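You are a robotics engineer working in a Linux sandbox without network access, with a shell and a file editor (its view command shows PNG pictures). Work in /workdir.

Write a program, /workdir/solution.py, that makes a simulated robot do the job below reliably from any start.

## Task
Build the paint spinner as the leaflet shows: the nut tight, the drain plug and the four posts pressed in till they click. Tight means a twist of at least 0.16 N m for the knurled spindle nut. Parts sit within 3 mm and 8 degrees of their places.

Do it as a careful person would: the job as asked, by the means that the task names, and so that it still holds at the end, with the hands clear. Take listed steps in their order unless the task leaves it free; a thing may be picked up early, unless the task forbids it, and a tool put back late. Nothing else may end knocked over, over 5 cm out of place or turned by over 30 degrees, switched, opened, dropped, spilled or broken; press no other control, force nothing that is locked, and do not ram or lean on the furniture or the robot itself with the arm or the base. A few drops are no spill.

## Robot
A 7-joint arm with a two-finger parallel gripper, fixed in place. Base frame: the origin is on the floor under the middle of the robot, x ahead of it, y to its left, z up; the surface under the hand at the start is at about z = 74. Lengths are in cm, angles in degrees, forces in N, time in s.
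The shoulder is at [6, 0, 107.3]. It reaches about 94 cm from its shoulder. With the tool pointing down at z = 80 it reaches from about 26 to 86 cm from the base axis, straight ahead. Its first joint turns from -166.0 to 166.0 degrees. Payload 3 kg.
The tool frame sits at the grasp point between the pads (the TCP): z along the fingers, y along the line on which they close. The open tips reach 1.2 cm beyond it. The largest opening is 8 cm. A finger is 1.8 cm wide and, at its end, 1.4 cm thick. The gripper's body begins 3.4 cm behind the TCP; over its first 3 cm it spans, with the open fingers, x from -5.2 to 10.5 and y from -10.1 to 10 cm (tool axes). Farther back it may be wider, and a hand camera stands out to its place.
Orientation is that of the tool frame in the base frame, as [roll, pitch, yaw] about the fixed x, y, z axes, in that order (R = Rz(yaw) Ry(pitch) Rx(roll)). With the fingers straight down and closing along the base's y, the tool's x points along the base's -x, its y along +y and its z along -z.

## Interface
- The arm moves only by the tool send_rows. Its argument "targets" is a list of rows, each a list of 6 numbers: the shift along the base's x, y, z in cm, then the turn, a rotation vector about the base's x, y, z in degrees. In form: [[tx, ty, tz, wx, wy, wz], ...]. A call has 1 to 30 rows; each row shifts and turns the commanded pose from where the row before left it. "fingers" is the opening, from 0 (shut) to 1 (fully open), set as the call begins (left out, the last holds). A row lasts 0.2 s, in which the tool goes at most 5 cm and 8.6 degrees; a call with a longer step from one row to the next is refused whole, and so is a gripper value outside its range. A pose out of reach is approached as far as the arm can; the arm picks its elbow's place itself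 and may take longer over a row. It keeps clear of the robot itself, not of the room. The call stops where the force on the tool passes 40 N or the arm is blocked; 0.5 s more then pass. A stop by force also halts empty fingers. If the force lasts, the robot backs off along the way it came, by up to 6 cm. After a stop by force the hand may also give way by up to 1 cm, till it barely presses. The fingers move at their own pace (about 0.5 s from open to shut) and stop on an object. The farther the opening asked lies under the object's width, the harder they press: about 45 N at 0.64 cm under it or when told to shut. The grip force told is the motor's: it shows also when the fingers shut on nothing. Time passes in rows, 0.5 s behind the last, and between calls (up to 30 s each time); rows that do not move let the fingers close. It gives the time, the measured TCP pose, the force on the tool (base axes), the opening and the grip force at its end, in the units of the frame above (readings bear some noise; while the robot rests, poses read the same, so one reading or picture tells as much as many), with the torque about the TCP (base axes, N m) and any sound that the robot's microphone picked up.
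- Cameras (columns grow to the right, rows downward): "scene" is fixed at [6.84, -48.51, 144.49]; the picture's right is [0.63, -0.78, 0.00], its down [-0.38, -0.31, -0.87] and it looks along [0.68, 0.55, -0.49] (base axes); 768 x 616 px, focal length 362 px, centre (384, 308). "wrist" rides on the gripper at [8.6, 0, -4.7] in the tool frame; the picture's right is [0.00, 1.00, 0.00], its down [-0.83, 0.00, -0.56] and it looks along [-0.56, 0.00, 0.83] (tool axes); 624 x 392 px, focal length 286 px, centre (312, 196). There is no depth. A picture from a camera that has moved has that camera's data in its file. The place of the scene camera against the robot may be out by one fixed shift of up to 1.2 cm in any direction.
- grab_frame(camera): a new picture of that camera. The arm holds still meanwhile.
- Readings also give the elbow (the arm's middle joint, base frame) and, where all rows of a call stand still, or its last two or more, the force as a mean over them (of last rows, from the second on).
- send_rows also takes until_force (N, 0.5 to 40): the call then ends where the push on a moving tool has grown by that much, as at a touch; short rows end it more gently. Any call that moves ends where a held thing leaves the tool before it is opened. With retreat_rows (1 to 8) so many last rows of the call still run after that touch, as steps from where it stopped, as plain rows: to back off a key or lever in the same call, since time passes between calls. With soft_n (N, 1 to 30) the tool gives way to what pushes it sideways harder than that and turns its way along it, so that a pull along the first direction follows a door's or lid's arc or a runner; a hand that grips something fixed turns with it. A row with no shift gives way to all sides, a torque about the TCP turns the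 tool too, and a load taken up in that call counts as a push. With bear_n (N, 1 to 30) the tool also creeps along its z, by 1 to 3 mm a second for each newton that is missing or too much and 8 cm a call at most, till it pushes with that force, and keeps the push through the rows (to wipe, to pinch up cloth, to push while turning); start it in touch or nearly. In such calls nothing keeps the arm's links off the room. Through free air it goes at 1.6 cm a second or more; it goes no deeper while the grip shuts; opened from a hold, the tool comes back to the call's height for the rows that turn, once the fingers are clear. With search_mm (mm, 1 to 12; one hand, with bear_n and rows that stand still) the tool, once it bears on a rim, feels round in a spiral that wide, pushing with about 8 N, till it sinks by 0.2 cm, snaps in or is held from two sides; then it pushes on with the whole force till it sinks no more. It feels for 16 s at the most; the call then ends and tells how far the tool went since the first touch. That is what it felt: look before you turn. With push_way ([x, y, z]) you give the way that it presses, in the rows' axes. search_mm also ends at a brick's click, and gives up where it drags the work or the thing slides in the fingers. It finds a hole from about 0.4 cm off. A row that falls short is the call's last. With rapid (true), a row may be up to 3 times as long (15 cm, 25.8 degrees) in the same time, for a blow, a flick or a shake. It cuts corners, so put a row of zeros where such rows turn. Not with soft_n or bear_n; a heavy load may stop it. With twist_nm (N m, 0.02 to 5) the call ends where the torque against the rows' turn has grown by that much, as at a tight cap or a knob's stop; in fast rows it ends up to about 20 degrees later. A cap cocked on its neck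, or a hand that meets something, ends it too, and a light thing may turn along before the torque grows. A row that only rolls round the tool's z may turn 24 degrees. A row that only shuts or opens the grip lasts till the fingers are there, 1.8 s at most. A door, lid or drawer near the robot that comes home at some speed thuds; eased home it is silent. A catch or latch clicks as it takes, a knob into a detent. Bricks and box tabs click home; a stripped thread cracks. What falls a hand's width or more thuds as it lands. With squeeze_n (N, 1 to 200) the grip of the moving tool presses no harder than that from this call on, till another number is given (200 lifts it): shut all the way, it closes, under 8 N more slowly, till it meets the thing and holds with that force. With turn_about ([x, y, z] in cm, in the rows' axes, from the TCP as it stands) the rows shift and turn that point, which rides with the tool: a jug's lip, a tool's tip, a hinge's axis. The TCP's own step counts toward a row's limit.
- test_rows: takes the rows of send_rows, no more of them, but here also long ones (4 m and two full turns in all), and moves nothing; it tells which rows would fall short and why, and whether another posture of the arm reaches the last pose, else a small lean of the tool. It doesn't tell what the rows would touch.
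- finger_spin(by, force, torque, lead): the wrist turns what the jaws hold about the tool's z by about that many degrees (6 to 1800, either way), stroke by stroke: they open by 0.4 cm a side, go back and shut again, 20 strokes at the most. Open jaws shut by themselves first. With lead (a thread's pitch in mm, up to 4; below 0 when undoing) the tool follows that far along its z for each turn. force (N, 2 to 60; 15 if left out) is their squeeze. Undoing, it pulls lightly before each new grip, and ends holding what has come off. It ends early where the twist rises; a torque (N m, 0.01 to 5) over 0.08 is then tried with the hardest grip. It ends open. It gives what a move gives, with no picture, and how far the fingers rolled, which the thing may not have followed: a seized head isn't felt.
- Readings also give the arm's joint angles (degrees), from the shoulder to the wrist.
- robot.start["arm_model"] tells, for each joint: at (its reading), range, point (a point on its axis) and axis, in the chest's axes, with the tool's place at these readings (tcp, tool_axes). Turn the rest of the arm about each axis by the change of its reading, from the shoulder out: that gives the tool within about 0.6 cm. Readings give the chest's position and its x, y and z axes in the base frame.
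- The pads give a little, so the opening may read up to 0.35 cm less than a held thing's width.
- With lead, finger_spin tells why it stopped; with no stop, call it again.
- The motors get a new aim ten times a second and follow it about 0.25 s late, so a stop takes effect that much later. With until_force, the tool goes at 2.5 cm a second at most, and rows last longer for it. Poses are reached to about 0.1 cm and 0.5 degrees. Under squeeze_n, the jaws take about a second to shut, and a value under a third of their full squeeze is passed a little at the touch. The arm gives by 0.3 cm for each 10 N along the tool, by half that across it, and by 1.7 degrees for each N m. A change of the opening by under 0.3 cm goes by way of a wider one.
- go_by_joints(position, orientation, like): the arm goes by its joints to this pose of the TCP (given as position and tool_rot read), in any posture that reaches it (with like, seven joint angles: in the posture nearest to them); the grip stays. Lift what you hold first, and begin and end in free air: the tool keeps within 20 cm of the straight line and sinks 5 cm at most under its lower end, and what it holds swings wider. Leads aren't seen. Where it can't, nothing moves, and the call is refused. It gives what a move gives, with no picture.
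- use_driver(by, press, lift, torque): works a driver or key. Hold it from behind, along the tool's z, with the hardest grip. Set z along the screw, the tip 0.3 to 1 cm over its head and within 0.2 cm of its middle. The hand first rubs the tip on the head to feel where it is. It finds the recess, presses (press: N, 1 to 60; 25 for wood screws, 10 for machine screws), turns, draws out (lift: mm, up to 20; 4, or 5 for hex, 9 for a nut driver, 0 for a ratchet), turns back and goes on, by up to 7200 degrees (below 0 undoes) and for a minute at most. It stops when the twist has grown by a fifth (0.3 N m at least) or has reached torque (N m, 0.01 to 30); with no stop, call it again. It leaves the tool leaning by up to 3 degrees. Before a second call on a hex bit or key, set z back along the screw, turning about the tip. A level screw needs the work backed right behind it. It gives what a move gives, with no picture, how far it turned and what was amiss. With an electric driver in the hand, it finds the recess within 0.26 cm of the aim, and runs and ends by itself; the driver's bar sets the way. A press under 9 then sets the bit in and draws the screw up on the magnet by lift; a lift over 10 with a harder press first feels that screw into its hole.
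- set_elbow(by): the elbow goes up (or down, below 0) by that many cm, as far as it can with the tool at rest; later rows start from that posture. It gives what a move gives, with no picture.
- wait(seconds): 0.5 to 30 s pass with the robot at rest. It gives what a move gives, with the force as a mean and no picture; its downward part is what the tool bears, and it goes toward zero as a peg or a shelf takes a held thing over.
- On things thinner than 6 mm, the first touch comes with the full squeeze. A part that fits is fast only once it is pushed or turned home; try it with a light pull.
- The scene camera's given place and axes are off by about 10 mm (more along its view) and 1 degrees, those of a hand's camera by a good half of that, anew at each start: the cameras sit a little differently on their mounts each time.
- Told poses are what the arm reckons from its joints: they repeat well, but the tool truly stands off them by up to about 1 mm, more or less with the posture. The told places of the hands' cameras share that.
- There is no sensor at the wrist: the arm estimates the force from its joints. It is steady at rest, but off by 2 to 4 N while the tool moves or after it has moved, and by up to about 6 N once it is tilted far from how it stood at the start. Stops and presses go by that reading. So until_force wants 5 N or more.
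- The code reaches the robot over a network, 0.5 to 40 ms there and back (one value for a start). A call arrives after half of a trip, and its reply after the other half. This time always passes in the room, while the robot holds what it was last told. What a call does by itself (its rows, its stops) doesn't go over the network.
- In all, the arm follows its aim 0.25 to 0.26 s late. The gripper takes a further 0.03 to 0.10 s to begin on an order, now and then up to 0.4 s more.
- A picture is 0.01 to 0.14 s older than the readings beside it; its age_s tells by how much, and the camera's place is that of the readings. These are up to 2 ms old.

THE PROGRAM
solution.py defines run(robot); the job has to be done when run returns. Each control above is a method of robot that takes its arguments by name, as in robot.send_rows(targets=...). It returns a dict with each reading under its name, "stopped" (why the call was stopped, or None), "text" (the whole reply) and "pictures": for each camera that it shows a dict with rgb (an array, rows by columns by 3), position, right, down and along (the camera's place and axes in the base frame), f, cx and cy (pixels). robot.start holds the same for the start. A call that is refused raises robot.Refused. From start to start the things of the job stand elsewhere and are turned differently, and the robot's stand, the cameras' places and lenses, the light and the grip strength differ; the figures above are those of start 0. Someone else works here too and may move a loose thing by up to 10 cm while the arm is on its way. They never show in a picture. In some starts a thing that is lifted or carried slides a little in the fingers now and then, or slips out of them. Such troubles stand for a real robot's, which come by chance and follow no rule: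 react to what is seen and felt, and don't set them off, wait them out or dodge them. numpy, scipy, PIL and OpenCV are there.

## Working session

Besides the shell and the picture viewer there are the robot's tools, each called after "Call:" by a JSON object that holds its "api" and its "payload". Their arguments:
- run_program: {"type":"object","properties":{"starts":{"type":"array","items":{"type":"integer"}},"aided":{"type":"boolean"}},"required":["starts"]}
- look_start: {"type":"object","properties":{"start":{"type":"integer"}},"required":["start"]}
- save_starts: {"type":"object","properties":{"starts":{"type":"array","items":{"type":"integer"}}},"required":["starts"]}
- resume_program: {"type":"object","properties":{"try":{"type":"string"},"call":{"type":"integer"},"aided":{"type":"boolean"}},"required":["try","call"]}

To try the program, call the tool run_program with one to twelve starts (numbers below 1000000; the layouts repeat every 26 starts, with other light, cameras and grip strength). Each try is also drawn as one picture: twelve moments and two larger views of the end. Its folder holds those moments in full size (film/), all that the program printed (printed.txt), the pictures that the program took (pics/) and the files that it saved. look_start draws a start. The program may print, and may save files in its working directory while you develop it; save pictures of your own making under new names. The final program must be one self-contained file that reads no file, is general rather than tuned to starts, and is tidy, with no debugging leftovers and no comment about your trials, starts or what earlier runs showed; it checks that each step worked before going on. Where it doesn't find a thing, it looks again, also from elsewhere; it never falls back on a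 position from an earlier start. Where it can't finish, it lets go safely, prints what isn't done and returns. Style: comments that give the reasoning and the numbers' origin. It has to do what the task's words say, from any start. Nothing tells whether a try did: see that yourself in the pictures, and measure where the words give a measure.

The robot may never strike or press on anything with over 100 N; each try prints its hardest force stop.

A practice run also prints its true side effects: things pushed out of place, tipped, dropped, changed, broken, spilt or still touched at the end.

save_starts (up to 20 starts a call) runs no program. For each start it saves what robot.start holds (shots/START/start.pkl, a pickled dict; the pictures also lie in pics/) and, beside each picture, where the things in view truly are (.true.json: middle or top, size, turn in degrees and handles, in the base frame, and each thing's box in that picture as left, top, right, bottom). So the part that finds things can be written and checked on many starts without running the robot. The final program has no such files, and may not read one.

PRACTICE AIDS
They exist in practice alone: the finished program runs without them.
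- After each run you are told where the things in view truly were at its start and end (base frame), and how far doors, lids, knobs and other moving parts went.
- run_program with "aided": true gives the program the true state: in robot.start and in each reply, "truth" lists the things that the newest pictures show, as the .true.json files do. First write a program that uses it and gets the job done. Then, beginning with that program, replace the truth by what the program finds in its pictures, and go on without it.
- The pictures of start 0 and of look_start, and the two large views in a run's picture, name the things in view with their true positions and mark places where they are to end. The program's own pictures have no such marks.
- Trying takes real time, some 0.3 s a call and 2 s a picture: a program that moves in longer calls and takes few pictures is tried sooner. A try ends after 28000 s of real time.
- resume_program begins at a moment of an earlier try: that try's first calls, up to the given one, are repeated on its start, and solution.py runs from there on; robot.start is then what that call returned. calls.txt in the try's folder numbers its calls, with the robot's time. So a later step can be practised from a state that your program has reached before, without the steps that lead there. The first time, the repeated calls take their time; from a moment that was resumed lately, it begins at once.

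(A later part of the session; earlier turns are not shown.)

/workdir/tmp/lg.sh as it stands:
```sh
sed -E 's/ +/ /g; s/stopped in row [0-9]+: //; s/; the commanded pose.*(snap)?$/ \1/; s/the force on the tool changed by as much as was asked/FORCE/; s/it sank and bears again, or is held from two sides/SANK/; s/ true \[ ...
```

Call:
{"api": "run_program", "payload": {"starts": [0,1,5,6,9,10,11,12], "aided": true}}

```text
start 0: the program ran to its end; ended at 1272 s after 695 calls; force stops 0; side effects: none; picture: runs/022_start0/film.png
truly, at the start (base frame, cm): splash bowl middle [69.7, 63.0, 76.5], turned -144.0 degrees; spacer sleeve middle [58.0, 23.6, 74.7], turned 122.0 degrees; ball bearing middle [55.4, 18.6, 74.5], turned 81.0 degrees; paint shield middle [73.5, -22.7, 74.6], turned -83.0 degrees; spinner hub middle [49.0, 9.8, 75.6], turned -113.0 degrees; wide washer middle [83.7, -2.4, 74.1], turned -55.0 degrees; red spinner arm middle [77.0, 9.7, 75.8], turned 1.0 degrees; yellow spinner arm middle [76.5, 4.6, 75.8], turned -2.0 degrees; drain plug middle [83.7, -9.0, 75.3], turned -135.0 degrees; red canvas post middle [65.0, -11.0, 76.0], turned -34.0 degrees; red canvas post middle [87.6, 33.9, 76.0], turned 36.0 degrees; yellow canvas post middle [88.5, 15.4, 75.6], turned 41.0 degrees; yellow canvas post middle [82.4, 14.0, 75.6], turned 73.0 degrees; knurled spindle nut middle [65.5, -1.1, 74.7], turned -122.0 degrees; cast spinner foot middle [74.0, 33.0, 81.4], turned -90.0 degrees
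truly, at the end (base frame, cm): splash bowl middle [73.7, 33.0, 78.5], turned -89.0 degrees; spacer sleeve middle [73.7, 33.0, 80.9], turned 119.0 degrees; paint shield middle [73.7, 33.0, 83.3], turned -53.0 degrees; spinner hub middle [73.7, 33.0, 85.6], turned -90.0 degrees; wide washer middle [73.7, 33.0, 87.3], turned -43.0 degrees; red spinner arm middle [73.7, 33.0, 86.0], turned -90.0 degrees; yellow spinner arm middle [73.8, 33.0, 86.8], turned -179.0 degrees; red canvas post middle [73.6, 41.0, 87.7], turned -3.0 degrees; red canvas post middle [73.8, 25.0, 87.7], turned -134.0 degrees; yellow canvas post middle [65.8, 33.0, 88.1], turned -148.0 degrees; yellow canvas post middle [81.8, 33.1, 88.1], turned 13.0 degrees; knurled spindle nut middle [73.7, 33.0, 88.2], turned -111.0 degrees; cast spinner foot middle [73.7, 33.0, 81.4], turned -96.0 degrees

start 1: the program ran to its end; ended at 1226 s after 686 calls; force stops 0; side effects: none; picture: runs/022_start1/film.png
truly, at the start (base frame, cm): splash bowl middle [11.8, 80.3, 76.5], turned -48.0 degrees; spacer sleeve middle [70.0, 36.5, 74.7], turned 96.0 degrees; ball bearing middle [51.8, 51.0, 74.5], turned -146.0 degrees; paint shield middle [66.0, 15.2, 74.6], turned -123.0 degrees; spinner hub middle [47.8, 29.3, 75.6], turned 146.0 degrees; wide washer middle [66.3, 25.9, 74.1], turned -49.0 degrees; red spinner arm middle [58.4, 43.2, 75.8], turned 46.0 degrees; yellow spinner arm middle [65.6, 43.0, 75.8], turned 44.0 degrees; drain plug middle [35.7, 34.2, 75.3], turned 90.0 degrees; red canvas post middle [23.2, 65.7, 76.0], turned -134.0 degrees; red canvas post middle [57.1, 47.3, 74.7], turned -123.0 degrees; yellow canvas post middle [29.9, 63.9, 75.6], turned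 -99.0 degrees; yellow canvas post middle [85.6, 34.4, 75.6], turned 23.0 degrees; knurled spindle nut middle [56.0, 14.6, 74.7], turned 121.0 degrees
truly, at the end (base frame, cm): splash bowl middle [43.2, 61.4, 78.5], turned -47.0 degrees; spacer sleeve middle [43.1, 61.6, 80.9], turned 155.0 degrees; paint shield middle [43.1, 61.5, 83.3], turned -63.0 degrees; spinner hub middle [43.1, 61.5, 85.6], turned 134.0 degrees; wide washer middle [43.2, 61.5, 87.3], turned 6.0 degrees; red spinner arm middle [43.1, 61.5, 86.0], turned 135.0 degrees; yellow spinner arm middle [43.2, 61.6, 86.8], turned 45.0 degrees; drain plug middle [36.4, 54.9, 77.3], turned 129.0 degrees; red canvas post middle [48.8, 55.8, 87.7], turned -84.0 degrees; red canvas post middle [37.5, 67.2, 87.7], turned -95.0 degrees; yellow canvas post middle [48.8, 67.2, 88.1], turned -98.0 degrees; yellow canvas post middle [37.5, 55.9, 88.1], turned -117.0 degrees; knurled spindle nut middle [43.1, 61.5, 88.2], turned -180.0 degrees; cast spinner foot middle [43.1, 61.5, 81.4], turned -45.0 degrees

start 5: the program ran to its end; ended at 1176 s after 611 calls; force stops 1, the hardest at 40 N; side effects: none; picture: runs/022_start5/film.png
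truly, at the start (base frame, cm): splash bowl middle [73.8, -0.6, 76.5], turned 130.0 degrees; spacer sleeve middle [31.3, -60.0, 74.7], turned 42.0 degrees; ball bearing middle [33.6, -47.5, 74.5], turned -47.0 degrees; paint shield middle [32.8, -78.1, 74.6], turned 26.0 degrees; spinner hub middle [53.2, -19.4, 75.6], turned 105.0 degrees; wide washer middle [28.6, -64.0, 74.7], turned -128.0 degrees; red spinner arm middle [45.5, -51.0, 75.8], turned -46.0 degrees; yellow spinner arm middle [39.8, -59.4, 75.1], turned -45.0 degrees; drain plug middle [69.3, -48.4, 75.3], turned -123.0 degrees; red canvas post middle [41.7, -28.6, 76.0], turned 107.0 degrees; red canvas post middle [76.4, -38.0, 76.0], turned -69.0 degrees; yellow canvas post middle [51.9, -63.3, 75.6], turned 79.0 degrees; yellow canvas post middle [47.7, -72.0, 75.6], turned -4.0 degrees; knurled spindle nut middle [64.4, -51.6, 74.7], turned 6.0 degrees; cast spinner foot middle [61.5, -36.1, 81.4], turned -135.0 degrees
truly, at the end (base frame, cm): splash bowl middle [61.4, -36.0, 78.5], turned -134.0 degrees; spacer sleeve middle [61.5, -36.0, 80.9], turned 1.0 degrees; paint shield middle [61.5, -36.0, 83.3], turned 66.0 degrees; spinner hub middle [61.5, -36.0, 85.6], turned 135.0 degrees; wide washer middle [61.5, -36.1, 87.3], turned 125.0 degrees; red spinner arm middle [61.5, -36.1, 86.0], turned 45.0 degrees; yellow spinner arm middle [61.5, -36.0, 86.8], turned -45.0 degrees; drain plug middle [54.7, -29.5, 77.3], turned -113.0 degrees; red canvas post middle [67.2, -30.4, 87.7], turned 78.0 degrees; red canvas post middle [55.9, -41.8, 87.7], turned 92.0 degrees; yellow canvas post middle [67.2, -41.7, 88.1], turned 48.0 degrees; yellow canvas post middle [55.9, -30.3, 88.1],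 turned 36.0 degrees; knurled spindle nut middle [61.5, -36.0, 88.2], turned 46.0 degrees; cast spinner foot middle [61.5, -36.0, 81.4], turned -135.0 degrees

start 6: the program ran to its end; ended at 1055 s after 568 calls; force stops 0; side effects: none; picture: runs/022_start6/film.png
truly, at the start (base frame, cm): splash bowl middle [67.6, 61.6, 76.5], turned 49.0 degrees; spacer sleeve middle [56.6, -4.2, 74.7], turned -163.0 degrees; ball bearing middle [53.6, 9.3, 74.5], turned 26.0 degrees; paint shield middle [87.9, -18.3, 74.6], turned -91.0 degrees; spinner hub middle [64.4, -31.0, 75.6], turned 82.0 degrees; wide washer middle [58.0, -18.9, 74.1], turned -79.0 degrees; red spinner arm middle [69.3, -0.4, 75.8], turned -3.0 degrees; yellow spinner arm middle [70.4, -10.6, 74.4], turned 10.0 degrees; drain plug middle [83.8, 1.5, 75.3], turned -5.0 degrees; red canvas post middle [85.9, 5.3, 76.0], turned 25.0 degrees; red canvas post middle [82.8, 9.5, 76.0], turned 171.0 degrees; yellow canvas post middle [49.1, -4.0, 75.6], turned -56.0 degrees; yellow canvas post middle [80.7, 24.1, 75.6], turned -130.0 degrees; knurled spindle nut middle [44.3, -12.6, 74.7], turned 45.0 degrees
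truly, at the end (base frame, cm): splash bowl middle [69.1, 22.9, 78.5], turned -92.0 degrees; spacer sleeve middle [69.0, 23.0, 80.9], turned -126.0 degrees; paint shield middle [69.0, 23.0, 83.3], turned -61.0 degrees; spinner hub middle [69.0, 23.0, 85.6], turned 1.0 degrees; wide washer middle [69.0, 23.0, 87.3], turned 15.0 degrees; red spinner arm middle [69.0, 23.0, 86.0], turned 91.0 degrees; yellow spinner arm middle [69.1, 23.0, 86.8], turned 2.0 degrees; drain plug middle [59.7, 23.3, 77.3], turned -115.0 degrees; red canvas post middle [69.2, 15.0, 87.7], turned 35.0 degrees; red canvas post middle [68.8, 31.0, 87.7], turned 101.0 degrees; yellow canvas post middle [77.1, 23.3, 88.1], turned -36.0 degrees; yellow canvas post middle [61.1, 22.7, 88.1], turned 155.0 degrees; knurled spindle nut middle [69.0, 23.0, 88.2], turned 86.0 degrees; cast spinner foot middle [69.0, 23.0, 81.4], turned -90.0 degrees

start 9: the program ran to its end; ended at 978 s after 509 calls; force stops 0; side effects: none; picture: runs/022_start9/film.png
truly, at the start (base frame, cm): splash bowl middle [20.5, 76.8, 76.5], turned -111.0 degrees; spacer sleeve middle [80.9, 26.3, 74.7], turned 83.0 degrees; ball bearing middle [67.5, 24.0, 74.5], turned -5.0 degrees; paint shield middle [51.5, 24.9, 74.6], turned 84.0 degrees; spinner hub middle [31.1, 35.2, 75.6], turned -59.0 degrees; wide washer middle [63.2, 27.6, 74.1], turned -45.0 degrees; red spinner arm middle [60.0, 46.1, 75.8], turned 52.0 degrees; yellow spinner arm middle [63.9, 41.5, 75.8], turned 45.0 degrees; drain plug middle [27.3, 51.4, 75.3], turned -12.0 degrees; red canvas post middle [41.0, 29.7, 76.0], turned 10.0 degrees; red canvas post middle [32.1, 54.1, 76.0], turned 92.0 degrees; yellow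 canvas post middle [78.7, 48.1, 75.6], turned 72.0 degrees; yellow canvas post middle [67.9, 61.8, 75.6], turned 175.0 degrees; knurled spindle nut middle [72.2, 37.3, 74.7], turned -14.0 degrees
truly, at the end (base frame, cm): splash bowl middle [43.1, 61.5, 78.5], turned -45.0 degrees; spacer sleeve middle [43.1, 61.5, 80.9], turned -26.0 degrees; paint shield middle [43.1, 61.5, 83.3], turned 144.0 degrees; spinner hub middle [43.1, 61.6, 85.6], turned -44.0 degrees; wide washer middle [43.1, 61.5, 87.3], turned 96.0 degrees; red spinner arm middle [43.1, 61.6, 86.0], turned 137.0 degrees; yellow spinner arm middle [43.1, 61.6, 86.8], turned 47.0 degrees; drain plug middle [36.4, 54.9, 77.3], turned 38.0 degrees; red canvas post middle [37.2, 67.0, 87.7], turned 71.0 degrees; red canvas post middle [49.0, 56.1, 87.7], turned 112.0 degrees; yellow canvas post middle [37.7, 55.8, 88.1], turned -98.0 degrees; yellow canvas post middle [48.6, 67.4, 88.1], turned 75.0 degrees; knurled spindle nut middle [43.1, 61.5, 88.2], turned 46.0 degrees; cast spinner foot middle [43.1, 61.5, 81.4], turned -45.0 degrees

start 10: the program ran to its end; ended at 1032 s after 544 calls; force stops 0; side effects: none; picture: runs/022_start10/film.png
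truly, at the start (base frame, cm): splash bowl middle [56.9, 62.6, 76.5], turned -5.0 degrees; spacer sleeve middle [92.4, 1.2, 74.7], turned -152.0 degrees; ball bearing middle [60.2, -19.9, 74.5], turned 89.0 degrees; paint shield middle [84.8, -7.4, 74.6], turned -36.0 degrees; spinner hub middle [71.4, -2.2, 75.6], turned 57.0 degrees; wide washer middle [77.2, -4.5, 74.1], turned -96.0 degrees; red spinner arm middle [79.4, 10.3, 75.4], turned -3.0 degrees; yellow spinner arm middle [70.3, 4.3, 75.8], turned 5.0 degrees; drain plug middle [56.6, -14.2, 75.3], turned 52.0 degrees; red canvas post middle [80.8, 19.0, 76.0], turned 113.0 degrees; red canvas post middle [72.5, 45.6, 76.0], turned 142.0 degrees; yellow canvas post middle [58.0, 44.2, 75.6], turned -8.0 degrees; yellow canvas post middle [49.0, 0.8, 75.6], turned 18.0 degrees; knurled spindle nut middle [75.6, -9.6, 74.7], turned 24.0 degrees
truly, at the end (base frame, cm): splash bowl middle [69.0, 33.0, 78.5], turned -90.0 degrees; spacer sleeve middle [69.0, 33.0, 80.9], turned 105.0 degrees; paint shield middle [69.0, 33.0, 83.3], turned -146.0 degrees; spinner hub middle [69.0, 33.0, 85.6], turned 0.0 degrees; wide washer middle [69.0, 33.0, 87.3], turned -18.0 degrees; red spinner arm middle [69.0, 33.0, 86.0], turned 90.0 degrees; yellow spinner arm middle [69.1, 33.0, 86.8], turned 0.0 degrees; drain plug middle [59.6, 33.0, 77.3], turned 52.0 degrees; red canvas post middle [69.0, 41.0, 87.7], turned -6.0 degrees; red canvas post middle [69.1, 25.0, 87.7], turned -157.0 degrees; yellow canvas post middle [77.1, 33.0, 88.1], turned 62.0 degrees; yellow canvas post middle [61.1, 33.0, 88.1], turned 47.0 degrees; knurled spindle nut middle [69.0, 33.0, 88.2], turned 54.0 degrees; cast spinner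 foot middle [69.0, 33.0, 81.4], turned -90.0 degrees

start 11: the program ran to its end; ended at 973 s after 533 calls; force stops 0; side effects: none; picture: runs/022_start11/film.png
truly, at the start (base frame, cm): splash bowl middle [69.3, 51.7, 76.5], turned -99.0 degrees; spacer sleeve middle [47.8, -16.7, 74.7], turned 145.0 degrees; ball bearing middle [89.5, -14.2, 74.5], turned 124.0 degrees; paint shield middle [81.7, -11.8, 74.6], turned -156.0 degrees; spinner hub middle [75.0, -26.0, 75.6], turned -88.0 degrees; wide washer middle [73.9, -8.2, 74.1], turned -83.0 degrees; red spinner arm middle [76.2, 5.1, 75.8], turned 4.0 degrees; yellow spinner arm middle [74.5, -0.2, 75.8], turned -1.0 degrees; drain plug middle [50.8, 26.3, 75.3], turned 147.0 degrees; red canvas post middle [62.8, 35.5, 76.0], turned -1.0 degrees; red canvas post middle [61.2, 16.6, 76.0], turned -169.0 degrees; yellow canvas post middle [64.2, 8.4, 74.7], turned 0.0 degrees; yellow canvas post middle [62.2, -13.4, 75.6], turned 151.0 degrees; knurled spindle nut middle [55.2, -3.6, 74.7], turned 80.0 degrees; cast spinner foot middle [74.0, 28.0, 81.4], turned -90.0 degrees
truly, at the end (base frame, cm): splash bowl middle [74.0, 27.9, 78.5], turned -91.0 degrees; spacer sleeve middle [74.0, 27.9, 80.9], turned 175.0 degrees; paint shield middle [74.0, 28.0, 83.3], turned -136.0 degrees; spinner hub middle [74.0, 28.0, 85.6], turned -179.0 degrees; wide washer middle [74.0, 27.9, 87.3], turned 15.0 degrees; red spinner arm middle [74.0, 28.0, 86.0], turned 91.0 degrees; yellow spinner arm middle [74.1, 28.0, 86.8], turned 1.0 degrees; drain plug middle [64.6, 28.1, 77.3], turned 147.0 degrees; red canvas post middle [73.9, 36.0, 87.7], turned 60.0 degrees; red canvas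 post middle [74.1, 20.0, 87.7], turned -169.0 degrees; yellow canvas post middle [66.1, 27.9, 88.1], turned 161.0 degrees; yellow canvas post middle [82.1, 28.1, 88.1], turned 171.0 degrees; knurled spindle nut middle [74.0, 28.0, 88.2], turned 100.0 degrees; cast spinner foot middle [74.0, 28.0, 81.4], turned -90.0 degrees

start 12: the program ran to its end; ended at 1096 s after 565 calls; force stops 0; side effects: none; picture: runs/022_start12/film.png
truly, at the start (base frame, cm): splash bowl middle [60.7, 43.4, 76.5], turned 85.0 degrees; spacer sleeve middle [76.8, 1.6, 74.7], turned -22.0 degrees; ball bearing middle [50.0, -29.4, 74.5], turned -4.0 degrees; paint shield middle [75.3, -38.0, 74.6], turned -64.0 degrees; spinner hub middle [60.1, -25.2, 75.6], turned -117.0 degrees; wide washer middle [83.6, -30.9, 74.1], turned -54.0 degrees; red spinner arm middle [73.7, -9.9, 75.8], turned 7.0 degrees; yellow spinner arm middle [75.2, -17.2, 75.8], turned 5.0 degrees; drain plug middle [68.9, 1.7, 75.3], turned -145.0 degrees; red canvas post middle [81.7, -23.1, 76.0], turned 60.0 degrees; red canvas post middle [63.4, 21.0, 76.0], turned -61.0 degrees; yellow canvas post middle [88.4, -18.6, 75.6], turned -6.0 degrees; yellow canvas post middle [52.2, -19.3, 75.6], turned 87.0 degrees; knurled spindle nut middle [92.0, -12.4, 74.7], turned -84.0 degrees
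truly, at the end (base frame, cm): splash bowl middle [74.0, 12.9, 78.5], turned -90.0 degrees; spacer sleeve middle [74.0, 13.0, 80.9], turned -79.0 degrees; paint shield middle [74.0, 13.0, 83.3], turned -164.0 degrees; spinner hub middle [74.0, 13.0, 85.6], turned -179.0 degrees; wide washer middle [74.0, 13.0, 87.3], turned 44.0 degrees; red spinner arm middle [74.0, 13.0, 86.0], turned 92.0 degrees; yellow spinner arm middle [74.0, 13.0, 86.8], turned 0.0 degrees; drain plug middle [64.6, 12.8, 77.3], turned -165.0 degrees; red canvas post middle [74.2, 5.0, 87.7], turned -100.0 degrees; red canvas post middle [73.8, 21.0, 87.7], turned 0.0 degrees; yellow canvas post middle [66.0, 13.0, 88.1], turned 173.0 degrees; yellow canvas post middle [82.0, 13.0, 88.1], turned 96.0 degrees; knurled spindle nut middle [74.0, 13.0, 88.2], turned 155.0 degrees; cast spinner foot middle [74.0, 13.0, 81.4], turned -90.0 degrees
```

```bash
cd /workdir; sed -i "s/keep=bool(re.search(r'!!!|END/keep=bool(re.search(r'foot now|!!!|END/; s/e>(.6 if 'held bowl' in l else .22)/e>(.6 if 'held bowl' in l else .3)/" tmp/an.py; python tmp/an.py '022_start*' 26 | awk '/NOTE twist/{printf " tw %s/%s",$5,$6; next}{print}'
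```

```text
== 022_start0
 99 foot now foot true [72.0, 35.9, 81.4] err [0.04 0.01 0.05] tilt 0/0
 99 shift red post
 99 pick red post cost 4.6 lean 55/55 play 1.8 at [87.67 33.86 77.3 ]
 111 set_down
 163 foot now foot true [73.7, 33.0, 81.4] err [ 0.04 -0.05 0.05] tilt 0/0
 253 ~ [58.1, 23.58, 77.37] F [-0.6, -2.1, -1.1] w 0.0 the held thing left the tool
 253 LOSE check_hold sleeve true [58.0, 23.6, 74.7] err [ 0.1 -0.02 2.07] tilt 0/0
 253 !!! Setback: the sleeve slipped out of the fingers.
 259 seek sleeve
 349 LOSE look hub true [57.6, 14.8, 75.6] err [-8.57 -5.03 -0.03] tilt 0/0 yaw 1
 349 confirm support 0.00 hub true [57.6, 14.8, 75.6] err [-8.69 -5.03 -0.03] tilt 0/0 yaw 2
 349 LOSE confirm hub true [57.6, 14.8, 75.6] err [-8.57 -5.03 -0.03] tilt 0/0 yaw 1
 349 !!! Setback: the hub has moved.
 355 seek hub
 409 ~ [76.98, 9.69, 78.85] F [0.6, -1.4, -0.4] w 0.0 the held thing left the tool
 409 LOSE check_hold red arm true [77.0, 9.7, 75.8] err [-0.02 -0.01 2.11] tilt 0/0 yaw -0
 409 !!! Setback: the red arm slipped out of the fingers.
 417 seek red arm
 490 pick washer cost 3.1 lean 15/15 play 1.8 at [83.72 -2.82 75.38]
 tw 0.32/0.5 tw 0.38/0.7 tw 0.27/0.8 tw 0.26/0.5 tw 0.18/0.5 584 !!! NOTE nut [0. 0. 0.2]
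 695 END clock 1271.9 cpu 90 pictures 131
== 022_start1
 72 foot now foot true [43.1, 61.5, 81.4] err [ 0.03 -0.06 0.05] tilt 0/0
 296 pick washer cost 4.6 lean 40/40 play 1.8 at [66.3 25.91 75.49]
 310 !!! Setback: the fingers missed the washer.
 318 seek washer
 336 pick washer cost 3.3 lean 15/15 play 1.8 at [57.88 28.26 75.38]
 tw 0.47/0.7 tw 0.38/0.5 tw 0.19/0.5 tw 0.16/0.5 tw 0.03/0.0 432 !!! NOTE nut [ 0. 0. -0.1]
 442 pick red post cost 2.7 lean 50/40 play 1.8 at [58.13 46.57 75.62]
 505 !!! Setback: the hand did not get through (the force on the tool changed by as much as was asked
 526 !!! Setback: the hand did not get through (the force on the tool changed by as much as was asked
 548 !!! Setback: the hand did not get through (the force on the tool changed by as much as was asked
 571 !!! Setback: the hand did not get through (the force on the tool changed by as much as was asked
 592 !!! Setback: the hand did not get through (the force on the tool changed by as much as was asked
 613 !!! Setback: the hand did not get through (the force on the tool changed by as much as was asked
 686 !!! The paint spinner is built.
 686 END clock 1225.6 cpu 112 pictures 136
== 022_start5
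 74 shift red arm
 86 set_down
 103 foot now foot true [61.5, -36.1, 81.4] err [0.06 0.12 0.05] tilt 0/0
 317 shift yellow arm
 317 pick yellow arm cost 4.8 lean 0/34 play 1.8 at [ 39.84 -59.4 75.39]
 325 set_down
 375 shift washer
 384 set_down
 391 ~ [22.17, -62.02, 75.39] F [0.4, 0.6, -0.5] w 3.56 the force on the tool passed its limit at 40 N (the readings are from after the stop)
 403 pick washer cost 4.3 lean 40/40 play 1.8 at [ 22.29 -61.81 75.49]
 tw 0.26/0.5 tw 0.26/0.5 tw 0.20/0.5 tw 0.17/0.0 tw 0.05/0.0 502 !!! NOTE nut [0. 0. 0.15]
 611 !!! The paint spinner is built.
 611 END clock 1175.9 cpu 84 pictures 108
== 022_start6
 67 shift yellow post
 77 set_down
 96 foot now foot true [69.0, 23.0, 81.4] err [-0.07 0.08 0.05] tilt 0/0
 227 !!! Setback: the fingers missed the bearing.
 233 seek bearing
 272 grip: held bearing true [69.0, 23.0, 89.6] err [-0.08 0.08 0.39] tilt 0/1
 329 sits support 0.80 hub true [69.0, 23.0, 85.6] err [-0.01 0.05 -0.34] tilt 0/0 yaw -1
 353 sits support 0.72 red arm true [69.0, 23.0, 86.0] err [-0.2 0.02 -0.24] tilt 0/0 yaw 0
 375 pick washer cost 2.9 lean 15/15 play 1.8 at [ 58.26 -18.87 75.38]
 tw 0.28/0.6 tw 0.18/0.5 tw 0.18/0.7 tw 0.07/0.2 tw 0.02/0.0 469 !!! NOTE nut [0. 0. 0.1]
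 568 !!! The paint spinner is built.
 568 END clock 1055.1 cpu 55 pictures 101
== 022_start9
 70 foot now foot true [43.1, 61.5, 81.4] err [-0. 0.07 0.05] tilt 0/0
 289 pick washer cost 4.5 lean 40/40 play 1.8 at [63.26 27.67 75.49]
 tw 0.27/0.5 tw 0.37/0.5 tw 0.27/0.5 tw 0.23/0.5 tw 0.09/0.1 389 !!! NOTE nut [0. 0. 0.1]
 443 pick yellow post cost 4.4 lean 50/50 play 1.8 at [67.84 61.85 76.6 ]
 509 !!! The paint spinner is built.
 509 END clock 978.3 cpu 67 pictures 88
== 022_start10
 66 shift red post
 76 set_down
 94 foot now foot true [69.0, 33.0, 81.4] err [ 0.03 -0.02 0.05] tilt 0/0
 349 pick washer cost 2.9 lean 15/15 play 1.8 at [77.46 -4.41 75.38]
 tw 0.37/0.9 tw 0.29/0.5 tw 0.16/0.5 tw 0.12/0.5 tw -0.01/0.2 442 !!! NOTE nut [0. 0. 0.1]
 544 !!! The paint spinner is built.
 544 END clock 1031.8 cpu 63 pictures 95
== 022_start11
 69 foot now foot true [74.0, 28.0, 81.4] err [-0.02 -0.02 0.05] tilt 0/0
 224 confirm support 0.00 hub true [74.5, -21.7, 75.6] err [ 0.59 -4.27 -0.03] tilt 0/0 yaw 7
 224 LOSE confirm hub true [74.5, -21.7, 75.6] err [ 0.52 -4.27 -0.03] tilt 0/0 yaw 3
 224 !!! Setback: the hub has moved.
 230 seek hub
 330 pick washer cost 2.9 lean 15/15 play 1.8 at [73.61 -8.23 75.38]
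 tw 0.27/0.5 tw 0.41/0.5 tw 0.23/0.6 tw 0.22/0.5 tw 0.08/0.0 423 !!! NOTE nut [0. 0. 0.2]
 505 pick yellow post cost 2.6 lean 40/48 play 1.8 at [64.19 7.43 75.7 ]
 533 !!! The paint spinner is built.
 533 END clock 972.8 cpu 56 pictures 100
== 022_start12
 71 shift plug
 81 set_down
 97 shift sleeve
 107 set_down
 124 foot now foot true [74.0, 13.0, 81.4] err [ 0.05 -0.01 0.05] tilt 0/0
 355 pick washer cost 3.7 lean 15/15 play 1.8 at [ 83.92 -30.98 75.38]
 384 pick nut cost 3.7 lean 30/30 play 1.8 at [ 91.81 -12.36 75.64]
 tw 0.35/0.5 tw 0.34/0.6 tw 0.39/0.5 tw 0.09/0.3 tw 0.04/0.3 453 !!! NOTE nut [ 0. 0. -0.1]
 565 !!! The paint spinner is built.
 565 END clock 1096.4 cpu 63 pictures 98
```

```bash
cd /workdir && sh tmp/lg.sh runs/022_start1/out.txt | awk '$1>=495 && $1<=650' | grep -v "mount\|support\|Setback" | cut -c1-150 | head -34; sed -n '/^50[3-5] /p;/^52[56] /p' runs/022_start1/io.txt | sed -E "s/'targets': //" | cut -c1-240; sed -n '/^389 /p;/^39[01] /p' runs/022_start5/io.txt | sed -E "s/'targets': //" | cut -c1-260
```

```text
 499 sits red post err [ 0.06 -0.18 0.05] tilt 0/0 | foot [43.13 61.44] [ 0.02 -0.05 0. ] tilt 0/0 yaw 1 [ 0.03 -0.1 0. ] tilt 0/0 yaw 0
 499 pick yellow post cost 2.0 lean 20/20 play 1.8 at [29.94 63.79 76.6 ]
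 505 ~ [29.89, 63.87, 81.67] F [-0.3, -1.6, -0.2] w 3.29 FORCE 
 522 inspected yellow post err [ 0.03 -0.08 0.05] tilt 0/0
 522 pick yellow post cost 1.9 lean 20/20 play 1.8 at [29.93 63.82 76.6 ]
 526 ~ [29.92, 63.82, 81.72] F [-0.1, -1.5, 1.3] w 3.29 FORCE 
 543 inspected yellow post err [ 0.05 -0.08 0.05] tilt 0/0
 543 pick yellow post cost 1.9 lean 20/20 play 1.8 at [29.95 63.82 76.6 ]
 548 ~ [29.89, 63.86, 81.68] F [-0.6, -1.0, 0.6] w 3.26 FORCE 
 567 inspected yellow post err [ 0.05 -0.08 0.05] tilt 0/0
 567 pick yellow post cost 2.0 lean 20/20 play 1.8 at [29.95 63.82 76.6 ]
 571 ~ [29.97, 63.8, 81.75] F [-1.0, -1.6, 3.6] w 3.28 FORCE 
 588 inspected yellow post err [ 0.06 -0.1 0.05] tilt 0/0
 588 pick yellow post cost 2.0 lean 20/20 play 1.8 at [29.96 63.8 76.6 ]
 592 ~ [29.91, 63.87, 81.67] F [-1.6, 0.3, -0.4] w 3.31 FORCE 
 609 inspected yellow post err [ 0.05 -0.08 0.05] tilt 0/0
 609 pick yellow post cost 1.9 lean 20/20 play 1.8 at [29.95 63.82 76.6 ]
 613 ~ [29.96, 63.83, 81.72] F [-1.4, 0.1, 0.5] w 3.28 FORCE 
 630 inspected yellow post err [ 0.04 -0.08 0.05] tilt 0/0
 630 pick yellow post cost 1.9 lean 20/20 play 1.8 at [29.94 63.82 76.6 ]
 644 grip: held yellow post err [ 0.08 -0.09 0.04] tilt 0/0
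 645 ~ [48.96, 67.13, 88.68] F [-0.3, -0.3, 4.8] w 1.42 snap SANK 
504 send_r {([0.0, 0.0, 0.0, 0.0, 0.0, 0.0], 2), 'fingers': 0.4112500000000029} -> 948.8 [29.93, 63.84, 83.62] [-180.0, -20.1, -19.9] F [-1.8, -1.4, 0.8] T [0.22, -0.21, 0.18] w 3.29 0.1 j [66, 42, 9, 93, -34, 52, -64]  
505 send_r {([0.0, 0.0, -6.4, 0.0, 0.0, 0.0], 13), 'until_force': 6} -> 950.5 [29.89, 63.87, 81.67] [-180.0, -20.1, -19.9] F [-0.3, -1.6, -0.2] T [0.21, -0.03, 0.1] w 3.29 0.0 j [67, 44, 8, 92, -34, 50, -64] stopped in row 6: the force on t
525 send_r {([0.0, 0.0, 0.0, 0.0, 0.0, 0.0], 2), 'fingers': 0.4112500000000011} -> 978.9 [29.94, 63.79, 83.61] [-179.8, -19.7, -20.0] F [-1.3, -1.7, 1.6] T [0.09, -0.16, 0.18] w 3.29 0.1 j [65, 42, 10, 93, -35, 51, -64]  
526 send_r {([0.0, 0.0, -6.4, 0.0, 0.0, 0.0], 13), 'until_force': 6} -> 980.6 [29.92, 63.82, 81.72] [-179.7, -19.7, -20.0] F [-0.1, -1.5, 1.3] T [0.2, 0.07, 0.11] w 3.29 0.0 j [65, 44, 10, 93, -36, 50, -63] stopped in row 6: the force on th
389 send_r {([0.0, 0.0, -5.0, 0.0, 0.0, 0.0], 13), 'until_force': 6} -> 660.5 [22.23, -62.03, 76.09] [-180.0, -14.1, 100.1] F [1.7, 0.1, -0.3] T [0.12, 0.15, -0.08] w 2.66 22.0 j [-72, 49, -5, 90, 6, 55, 1]  
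390 send_r {([0.0, 0.0, -1.05, 0.0, 0.0, 0.0], 14), 'until_force': 6} -> 663.8 [22.26, -62.06, 75.39] [-180.0, -14.1, 100.1] F [0.3, 1.2, 0.3] T [-0.04, 0.05, -0.31] w 2.66 22.0 j [-72, 50, -5, 90, 6, 55, 1] stopped in row 14: the force on the tool changed by 
391 send_r {([0.0, 0.0, 0.0, 0.0, 0.0, 0.0], 2), 'fingers': 0.445} -> 664.6 [22.17, -62.02, 75.39] [180.0, -14.1, 100.2] F [0.4, 0.6, -0.5] T [0.02, 0.05, -0.27] w 3.56 0.1 j [-72, 50, -5, 90, 6, 55, 1] stopped in row 1: the force on the tool passed its limit 
```

```bash
cd /workdir && wc -l src/*.py && cat src/a_head.py src/f_motion.py
```

```text
  123 src/a_head.py
  164 src/b_shape.py
   77 src/c_parts.py
  257 src/d_fit.py
  132 src/e_find.py
  190 src/f_motion.py
  202 src/g_plan.py
  227 src/h_bench.py
  419 src/i_job.py
 1791 total
"""Builds the paint spinner of the leaflet with a 7-joint arm and its hand camera.

Order (the leaflet's): bowl, drain plug, sleeve, bearing, shield, hub, red arm, yellow arm
across it, washer, nut, and each post into the arm of its own colour.

Things are found by colour, then measured by laying the edges of their known shapes on the
edges in the pictures. The same fit tells how a part sits in the fingers and whether it has
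come to sit at its place. Lengths are in cm, angles in degrees, forces in N.
"""
import collections
import contextlib
import copy
import functools
import itertools
import operator

import cv2
import numpy as np
from scipy import ndimage
from scipy.spatial import cKDTree
from scipy.spatial.transform import Rotation
from scipy.stats import qmc

X, Y, Z = np.eye(3)
LEVEL = X + Y  # as a factor, it takes the height out of a vector
first = operator.itemgetter(0)


# ---------------------------------------------------------------- geometry

def turn(vector):
    """The matrix of a rotation vector."""
    return cv2.Rodrigues(np.radians(np.asarray(vector, float)))[0]


def turn_of(matrix):
    return Rotation.from_matrix(matrix).as_rotvec(degrees=True)


def length(v):
    return np.linalg.norm(v, axis=-1)


def unit(v):
    v = np.asarray(v, float)
    return v / np.maximum(length(v), 1e-9)[..., None]


def heading(v):
    return np.degrees(np.arctan2(v[1], v[0]))


def toward(angle):
    return turn(Z * angle)[:, 0]


def wrap(angle, period=360):
    return (angle + period / 2) % period - period / 2


def angle_between(a, b):
    return np.degrees(np.arctan2(length(np.cross(a, b)), np.dot(a, b)))


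def swing(a, b):
    """The smallest rotation that takes direction a to direction b."""
    axis = np.cross(a, b)
    if length(axis) < 1e-9:
        axis = np.cross(a, X if abs(a[0]) < 0.9 else Y)
    return turn(unit(axis) * angle_between(a, b))


class Pose:
    """A frame: its origin p, and its axes as the columns of R."""

    def __init__(self, p=(0, 0, 0), R=np.eye(3)):
        self.p, self.R = np.array(p, float), np.array(R, float)

    def __matmul__(self, other):
        return Pose(self.out(other.p), self.R @ other.R)

    def out(self, points):
        return np.asarray(points) @ self.R.T + self.p

    def into(self, points):
        return (np.asarray(points) - self.p) @ self.R

    def inverse(self):
        return Pose(-self.p @ self.R, self.R.T)

    def shifted(self, by):
        return Pose(self.p + by, self.R)

    @property
    def axis(self):
        return self.R[:, 2]

    @property
    def tilt(self):
        return angle_between(self.axis, Z)

    @property
    def yaw(self):
        return heading(self.R[:, 0])


def ring(radius, count):
    angles = np.linspace(0, 2 * np.pi, count, endpoint=False)
    return np.c_[np.cos(angles), np.sin(angles), np.zeros(count)] * radius


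def lattice(*axes):
    return np.stack(np.meshgrid(*axes, indexing="ij"), -1)


def without(things, *left_out):
    return [thing for thing in things if thing not in left_out]


def upright(p, yaw=0.0):
    return Pose(p, turn(Z * yaw))


# ---------------------------------------------------------------- the arm

# From the arm model: the shoulder, the two links, and the wrist's place behind and beside the TCP.
SHOULDER = np.array([6.0, 0.0, 107.3])
UPPER_ARM, UPPER_ARM_BEND, FOREARM, FOREARM_BEND = 32.66, 14.6, 39.28, 12.1
WRIST_BACK, WRIST_SIDE = 20.7, 8.8
WRIST_GIVE = 1.7  # degrees for each N m
FINGERS_DOWN = np.diag([-1.0, 1.0, -1.0])
FULL_OPENING = 8.0
STILL = [0.0] * 6
SQUEEZE = 27  # ample for the heaviest part, and within any gripper's strength
TIP = 1.17  # how far the fingertips reach beyond the TCP, as felt on the table


def hand_turn(yaw, lean=0.0):
    """Fingers down, the camera looking toward yaw, the tips then swung that way by lean."""
    return turn(Z * yaw) @ turn(-Y * lean) @ FINGERS_DOWN


def bearing_of(point):
    return heading(np.asarray(point)[:2] - SHOULDER[:2])


def range_of(point):
    return length(np.asarray(point)[..., :2] - SHOULDER[:2])


def around(bearing, distance, z):
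    return np.r_[SHOULDER[:2], z] + toward(bearing) * distance


Posture = collections.namedtuple("Posture", "joints wrist forearm")


@functools.lru_cache(maxsize=4)
def posture(tool):
    """The arm with its elbow up: its joint angles (the fourth 0 beyond reach) and two links' frames."""
    knuckle = tool.p - WRIST_BACK * tool.axis - SHOULDER
    outward = swing(-Z, tool.axis) @ toward(heading(knuckle))
    angles = np.radians(np.arange(-100, 101, 2))
    side = np.outer(np.cos(angles), outward) + np.outer(np.sin(angles), np.cross(tool.axis, outward))
    wrist = knuckle - WRIST_SIDE * side
    span = length(wrist)
    rise = np.arcsin(wrist[:, 2] / span)
    corner = [np.arccos(np.clip((a * a + span ** 2 - b * b) / (2 * a * span), -1, 1))
              for a, b in ((UPPER_ARM, FOREARM), (FOREARM, UPPER_ARM))]
    upper = rise + corner[0] + np.radians(UPPER_ARM_BEND)
    lower = rise - corner[1] - np.radians(FOREARM_BEND)
    level = unit(wrist * LEVEL)
    forearm = level * np.cos(lower)[:, None] + np.outer(np.sin(lower), Z)
    # The sixth joint's axis has to be square to the forearm.
    hinge = np.cross(tool.axis, side)
    k = np.argmin(abs(np.sum(hinge * forearm, 1)) + 0.03 * abs(angles))
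    across = np.cross(level[k], Z)
    joints = np.degrees([
        np.arctan2(level[k, 1], level[k, 0]), np.pi / 2 - upper[k], 0,
        (upper[k] - lower[k]) * (span[k] < UPPER_ARM + FOREARM - 0.25),
        np.arctan2(np.cross(across, hinge[k]) @ forearm[k], across @ hinge[k]),
        np.arctan2(forearm[k] @ side[k], forearm[k] @ tool.axis),
        np.arctan2(side[k] @ tool.R[:, 1], -side[k] @ tool.R[:, 0])])
    joints[6] = wrap(joints[6] + 45) - 45
    frames = [np.c_[np.cross(hinge[k], z), hinge[k], z] for z in (tool.axis, forearm[k])]
    return Posture(joints, *(Pose(SHOULDER + wrist[k], R) for R in frames))


def strain(tool):
    """0 for a pose in easy reach, growing toward the joints' ends, and endless beyond them."""
    j = posture(tool).joints
    spare = np.array([97 - j[1], j[3] - 33, 168 - j[3], 110 - abs(j[4]), j[5] + 24, j[6] + 198, 108 - j[6]])
    return np.inf if spare.min() < 0 else np.sum(np.maximum(1 - spare / 20, 0))


def to_polar(tool):
    """Bearing, range, height, lean (2) and roll: the values in which ways are drawn straight.

    That keeps a way within reach, and the roll on the side that the last joint allows.
    """
    bearing = bearing_of(tool.p)
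    local = turn(-Z * bearing) @ tool.R
    lean = swing(-Z, local[:, 2])
    roll = heading(-(lean.T @ local)[:, 0])
    seventh = posture(tool).joints[6]
    return np.r_[bearing, range_of(tool.p), tool.p[2], turn_of(lean)[:2], wrap(roll + seventh) - seventh]


def from_polar(v):
    return Pose(around(*v[:3]), turn(Z * v[0]) @ turn([v[3], v[4], 0]) @ hand_turn(v[5]))


def sweep(start, goal, step):
    """The poses of a way round the robot, no more than a row apart."""
    a, b = to_polar(start), to_polar(goal)
    d = b - a
    distance = length(np.array([np.radians(d[0]) * max(a[1], b[1]), d[1], d[2]]))
    n = int(max(distance / step, (abs(d[0] + d[5]) + length(d[3:5])) / 7.5)) + 1
    return [from_polar(a + d * (k + 1) / n) for k in range(n)]


def rows_between(a, b, step=4.9):
    change = np.r_[b.p - a.p, turn_of(b.R @ a.R.T)]
    n = int(max(length(change[:3]) / step, length(change[3:]) / 8.5)) + 1
    return [(change / n).tolist()] * n


def viewpoint(point, yaw, lean, distance):
    """The tool pose that has the point in the middle of the picture, at that distance."""
    R = hand_turn(yaw, lean)
    return Pose(point - R @ MOUNT.out(Z * distance), R)


class Setback(Exception):
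    """A step has not worked, and may be tried again."""


class Arm:
    """The robot's controls, with the latest readings and the pose that was last commanded."""

    def __init__(self, robot):
        self.robot, self.lens, self.clicked = robot, Lens(), False
        self.note(robot.start)
        self.aim = self.pose

    def note(self, reply):
        self.reply = reply
        self.pose = Pose(reply["position"],
                         Rotation.from_euler("xyz", reply["tool_rot"], degrees=True).as_matrix())
        self.opening = reply["grip_width"]
        self.stopped = reply["stopped"] or ""
        self.clicked |= "snap" in str(reply.get("heard", ""))

    def send(self, rows, goal, **options):
        """Runs the rows that lead to the goal; tells whether the tool got there."""
        for k in range(0, len(rows), 30):
            self.note(self.robot.send_rows(targets=rows[k:k + 30], **options))
            if self.stopped:
                break
        arrived = not self.stopped and self.near(goal, 0.8, 2.5)
        self.aim = goal if arrived else self.pose
        return arrived

    def near(self, goal, distance, angle):
        return length(goal.p - self.pose.p) < distance and length(turn_of(goal.R @ self.pose.R.T)) < angle

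    def follow(self, poses, step=4.9, **options):
        rows = [row for a, b in zip([self.aim] + poses, poses) for row in rows_between(a, b, step)]
        return self.send(rows, poses[-1], **options)

    def settle(self, goal, within=(0.06, 0.06, 0.12)):
        """Makes up for what the joints' friction leaves short of a nearby goal.

        Each move scatters by about 0.035 cm of itself, so only a part of the error is taken off.
        """
        for _ in range(5):
            if np.any(abs(goal.p - self.pose.p) > within):
                self.send([[*map(float, 0.6 * (goal.p - self.pose.p)), 0.0, 0.0, 0.0]], goal)
        self.aim = goal

    def feel(self, goal, step, force=6):
        """Goes to the goal unless it meets something; 6 N is just over the force's error."""
        return self.follow([goal], step, until_force=force)

    def press(self, force, search):
        """Bears down, and feels round for a way in if the part sits on a rim."""
        self.send([STILL] * 3, self.aim, bear_n=force, search_mm=search, push_way=[0, 0, -1])
        self.aim = self.pose

    def square_up(self, limit):
        """Rows let the elbow drift sideways, which would end at a joint's limit: bring it back up."""
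        if abs(self.reply["joint angles"][2]) > limit:
            angles = Rotation.from_matrix(self.aim.R).as_euler("xyz", degrees=True)
            with contextlib.suppress(self.robot.Refused):
                self.note(self.robot.go_by_joints(position=self.aim.p.tolist(), orientation=angles.tolist(),
                                                  like=posture(self.aim).joints.tolist()))

    def spin(self, angle, torque, lead):
        self.note(self.robot.finger_spin(by=angle, force=SQUEEZE, torque=torque, lead=lead))
        self.aim = self.pose

    def open(self, width):
        self.send([STILL] * 2, self.aim, fingers=float(min(width / FULL_OPENING, 1)))

    def shut(self):
        """Softly at first, so that a part lines itself up with the pads."""
        for squeeze in (6, SQUEEZE):
            self.send([STILL] * 6, self.aim, fingers=0.0, squeeze_n=squeeze)

    def look(self):
        return View(self.robot.grab_frame(camera="wrist")["pictures"]["wrist"], self.lens, self.opening)
```

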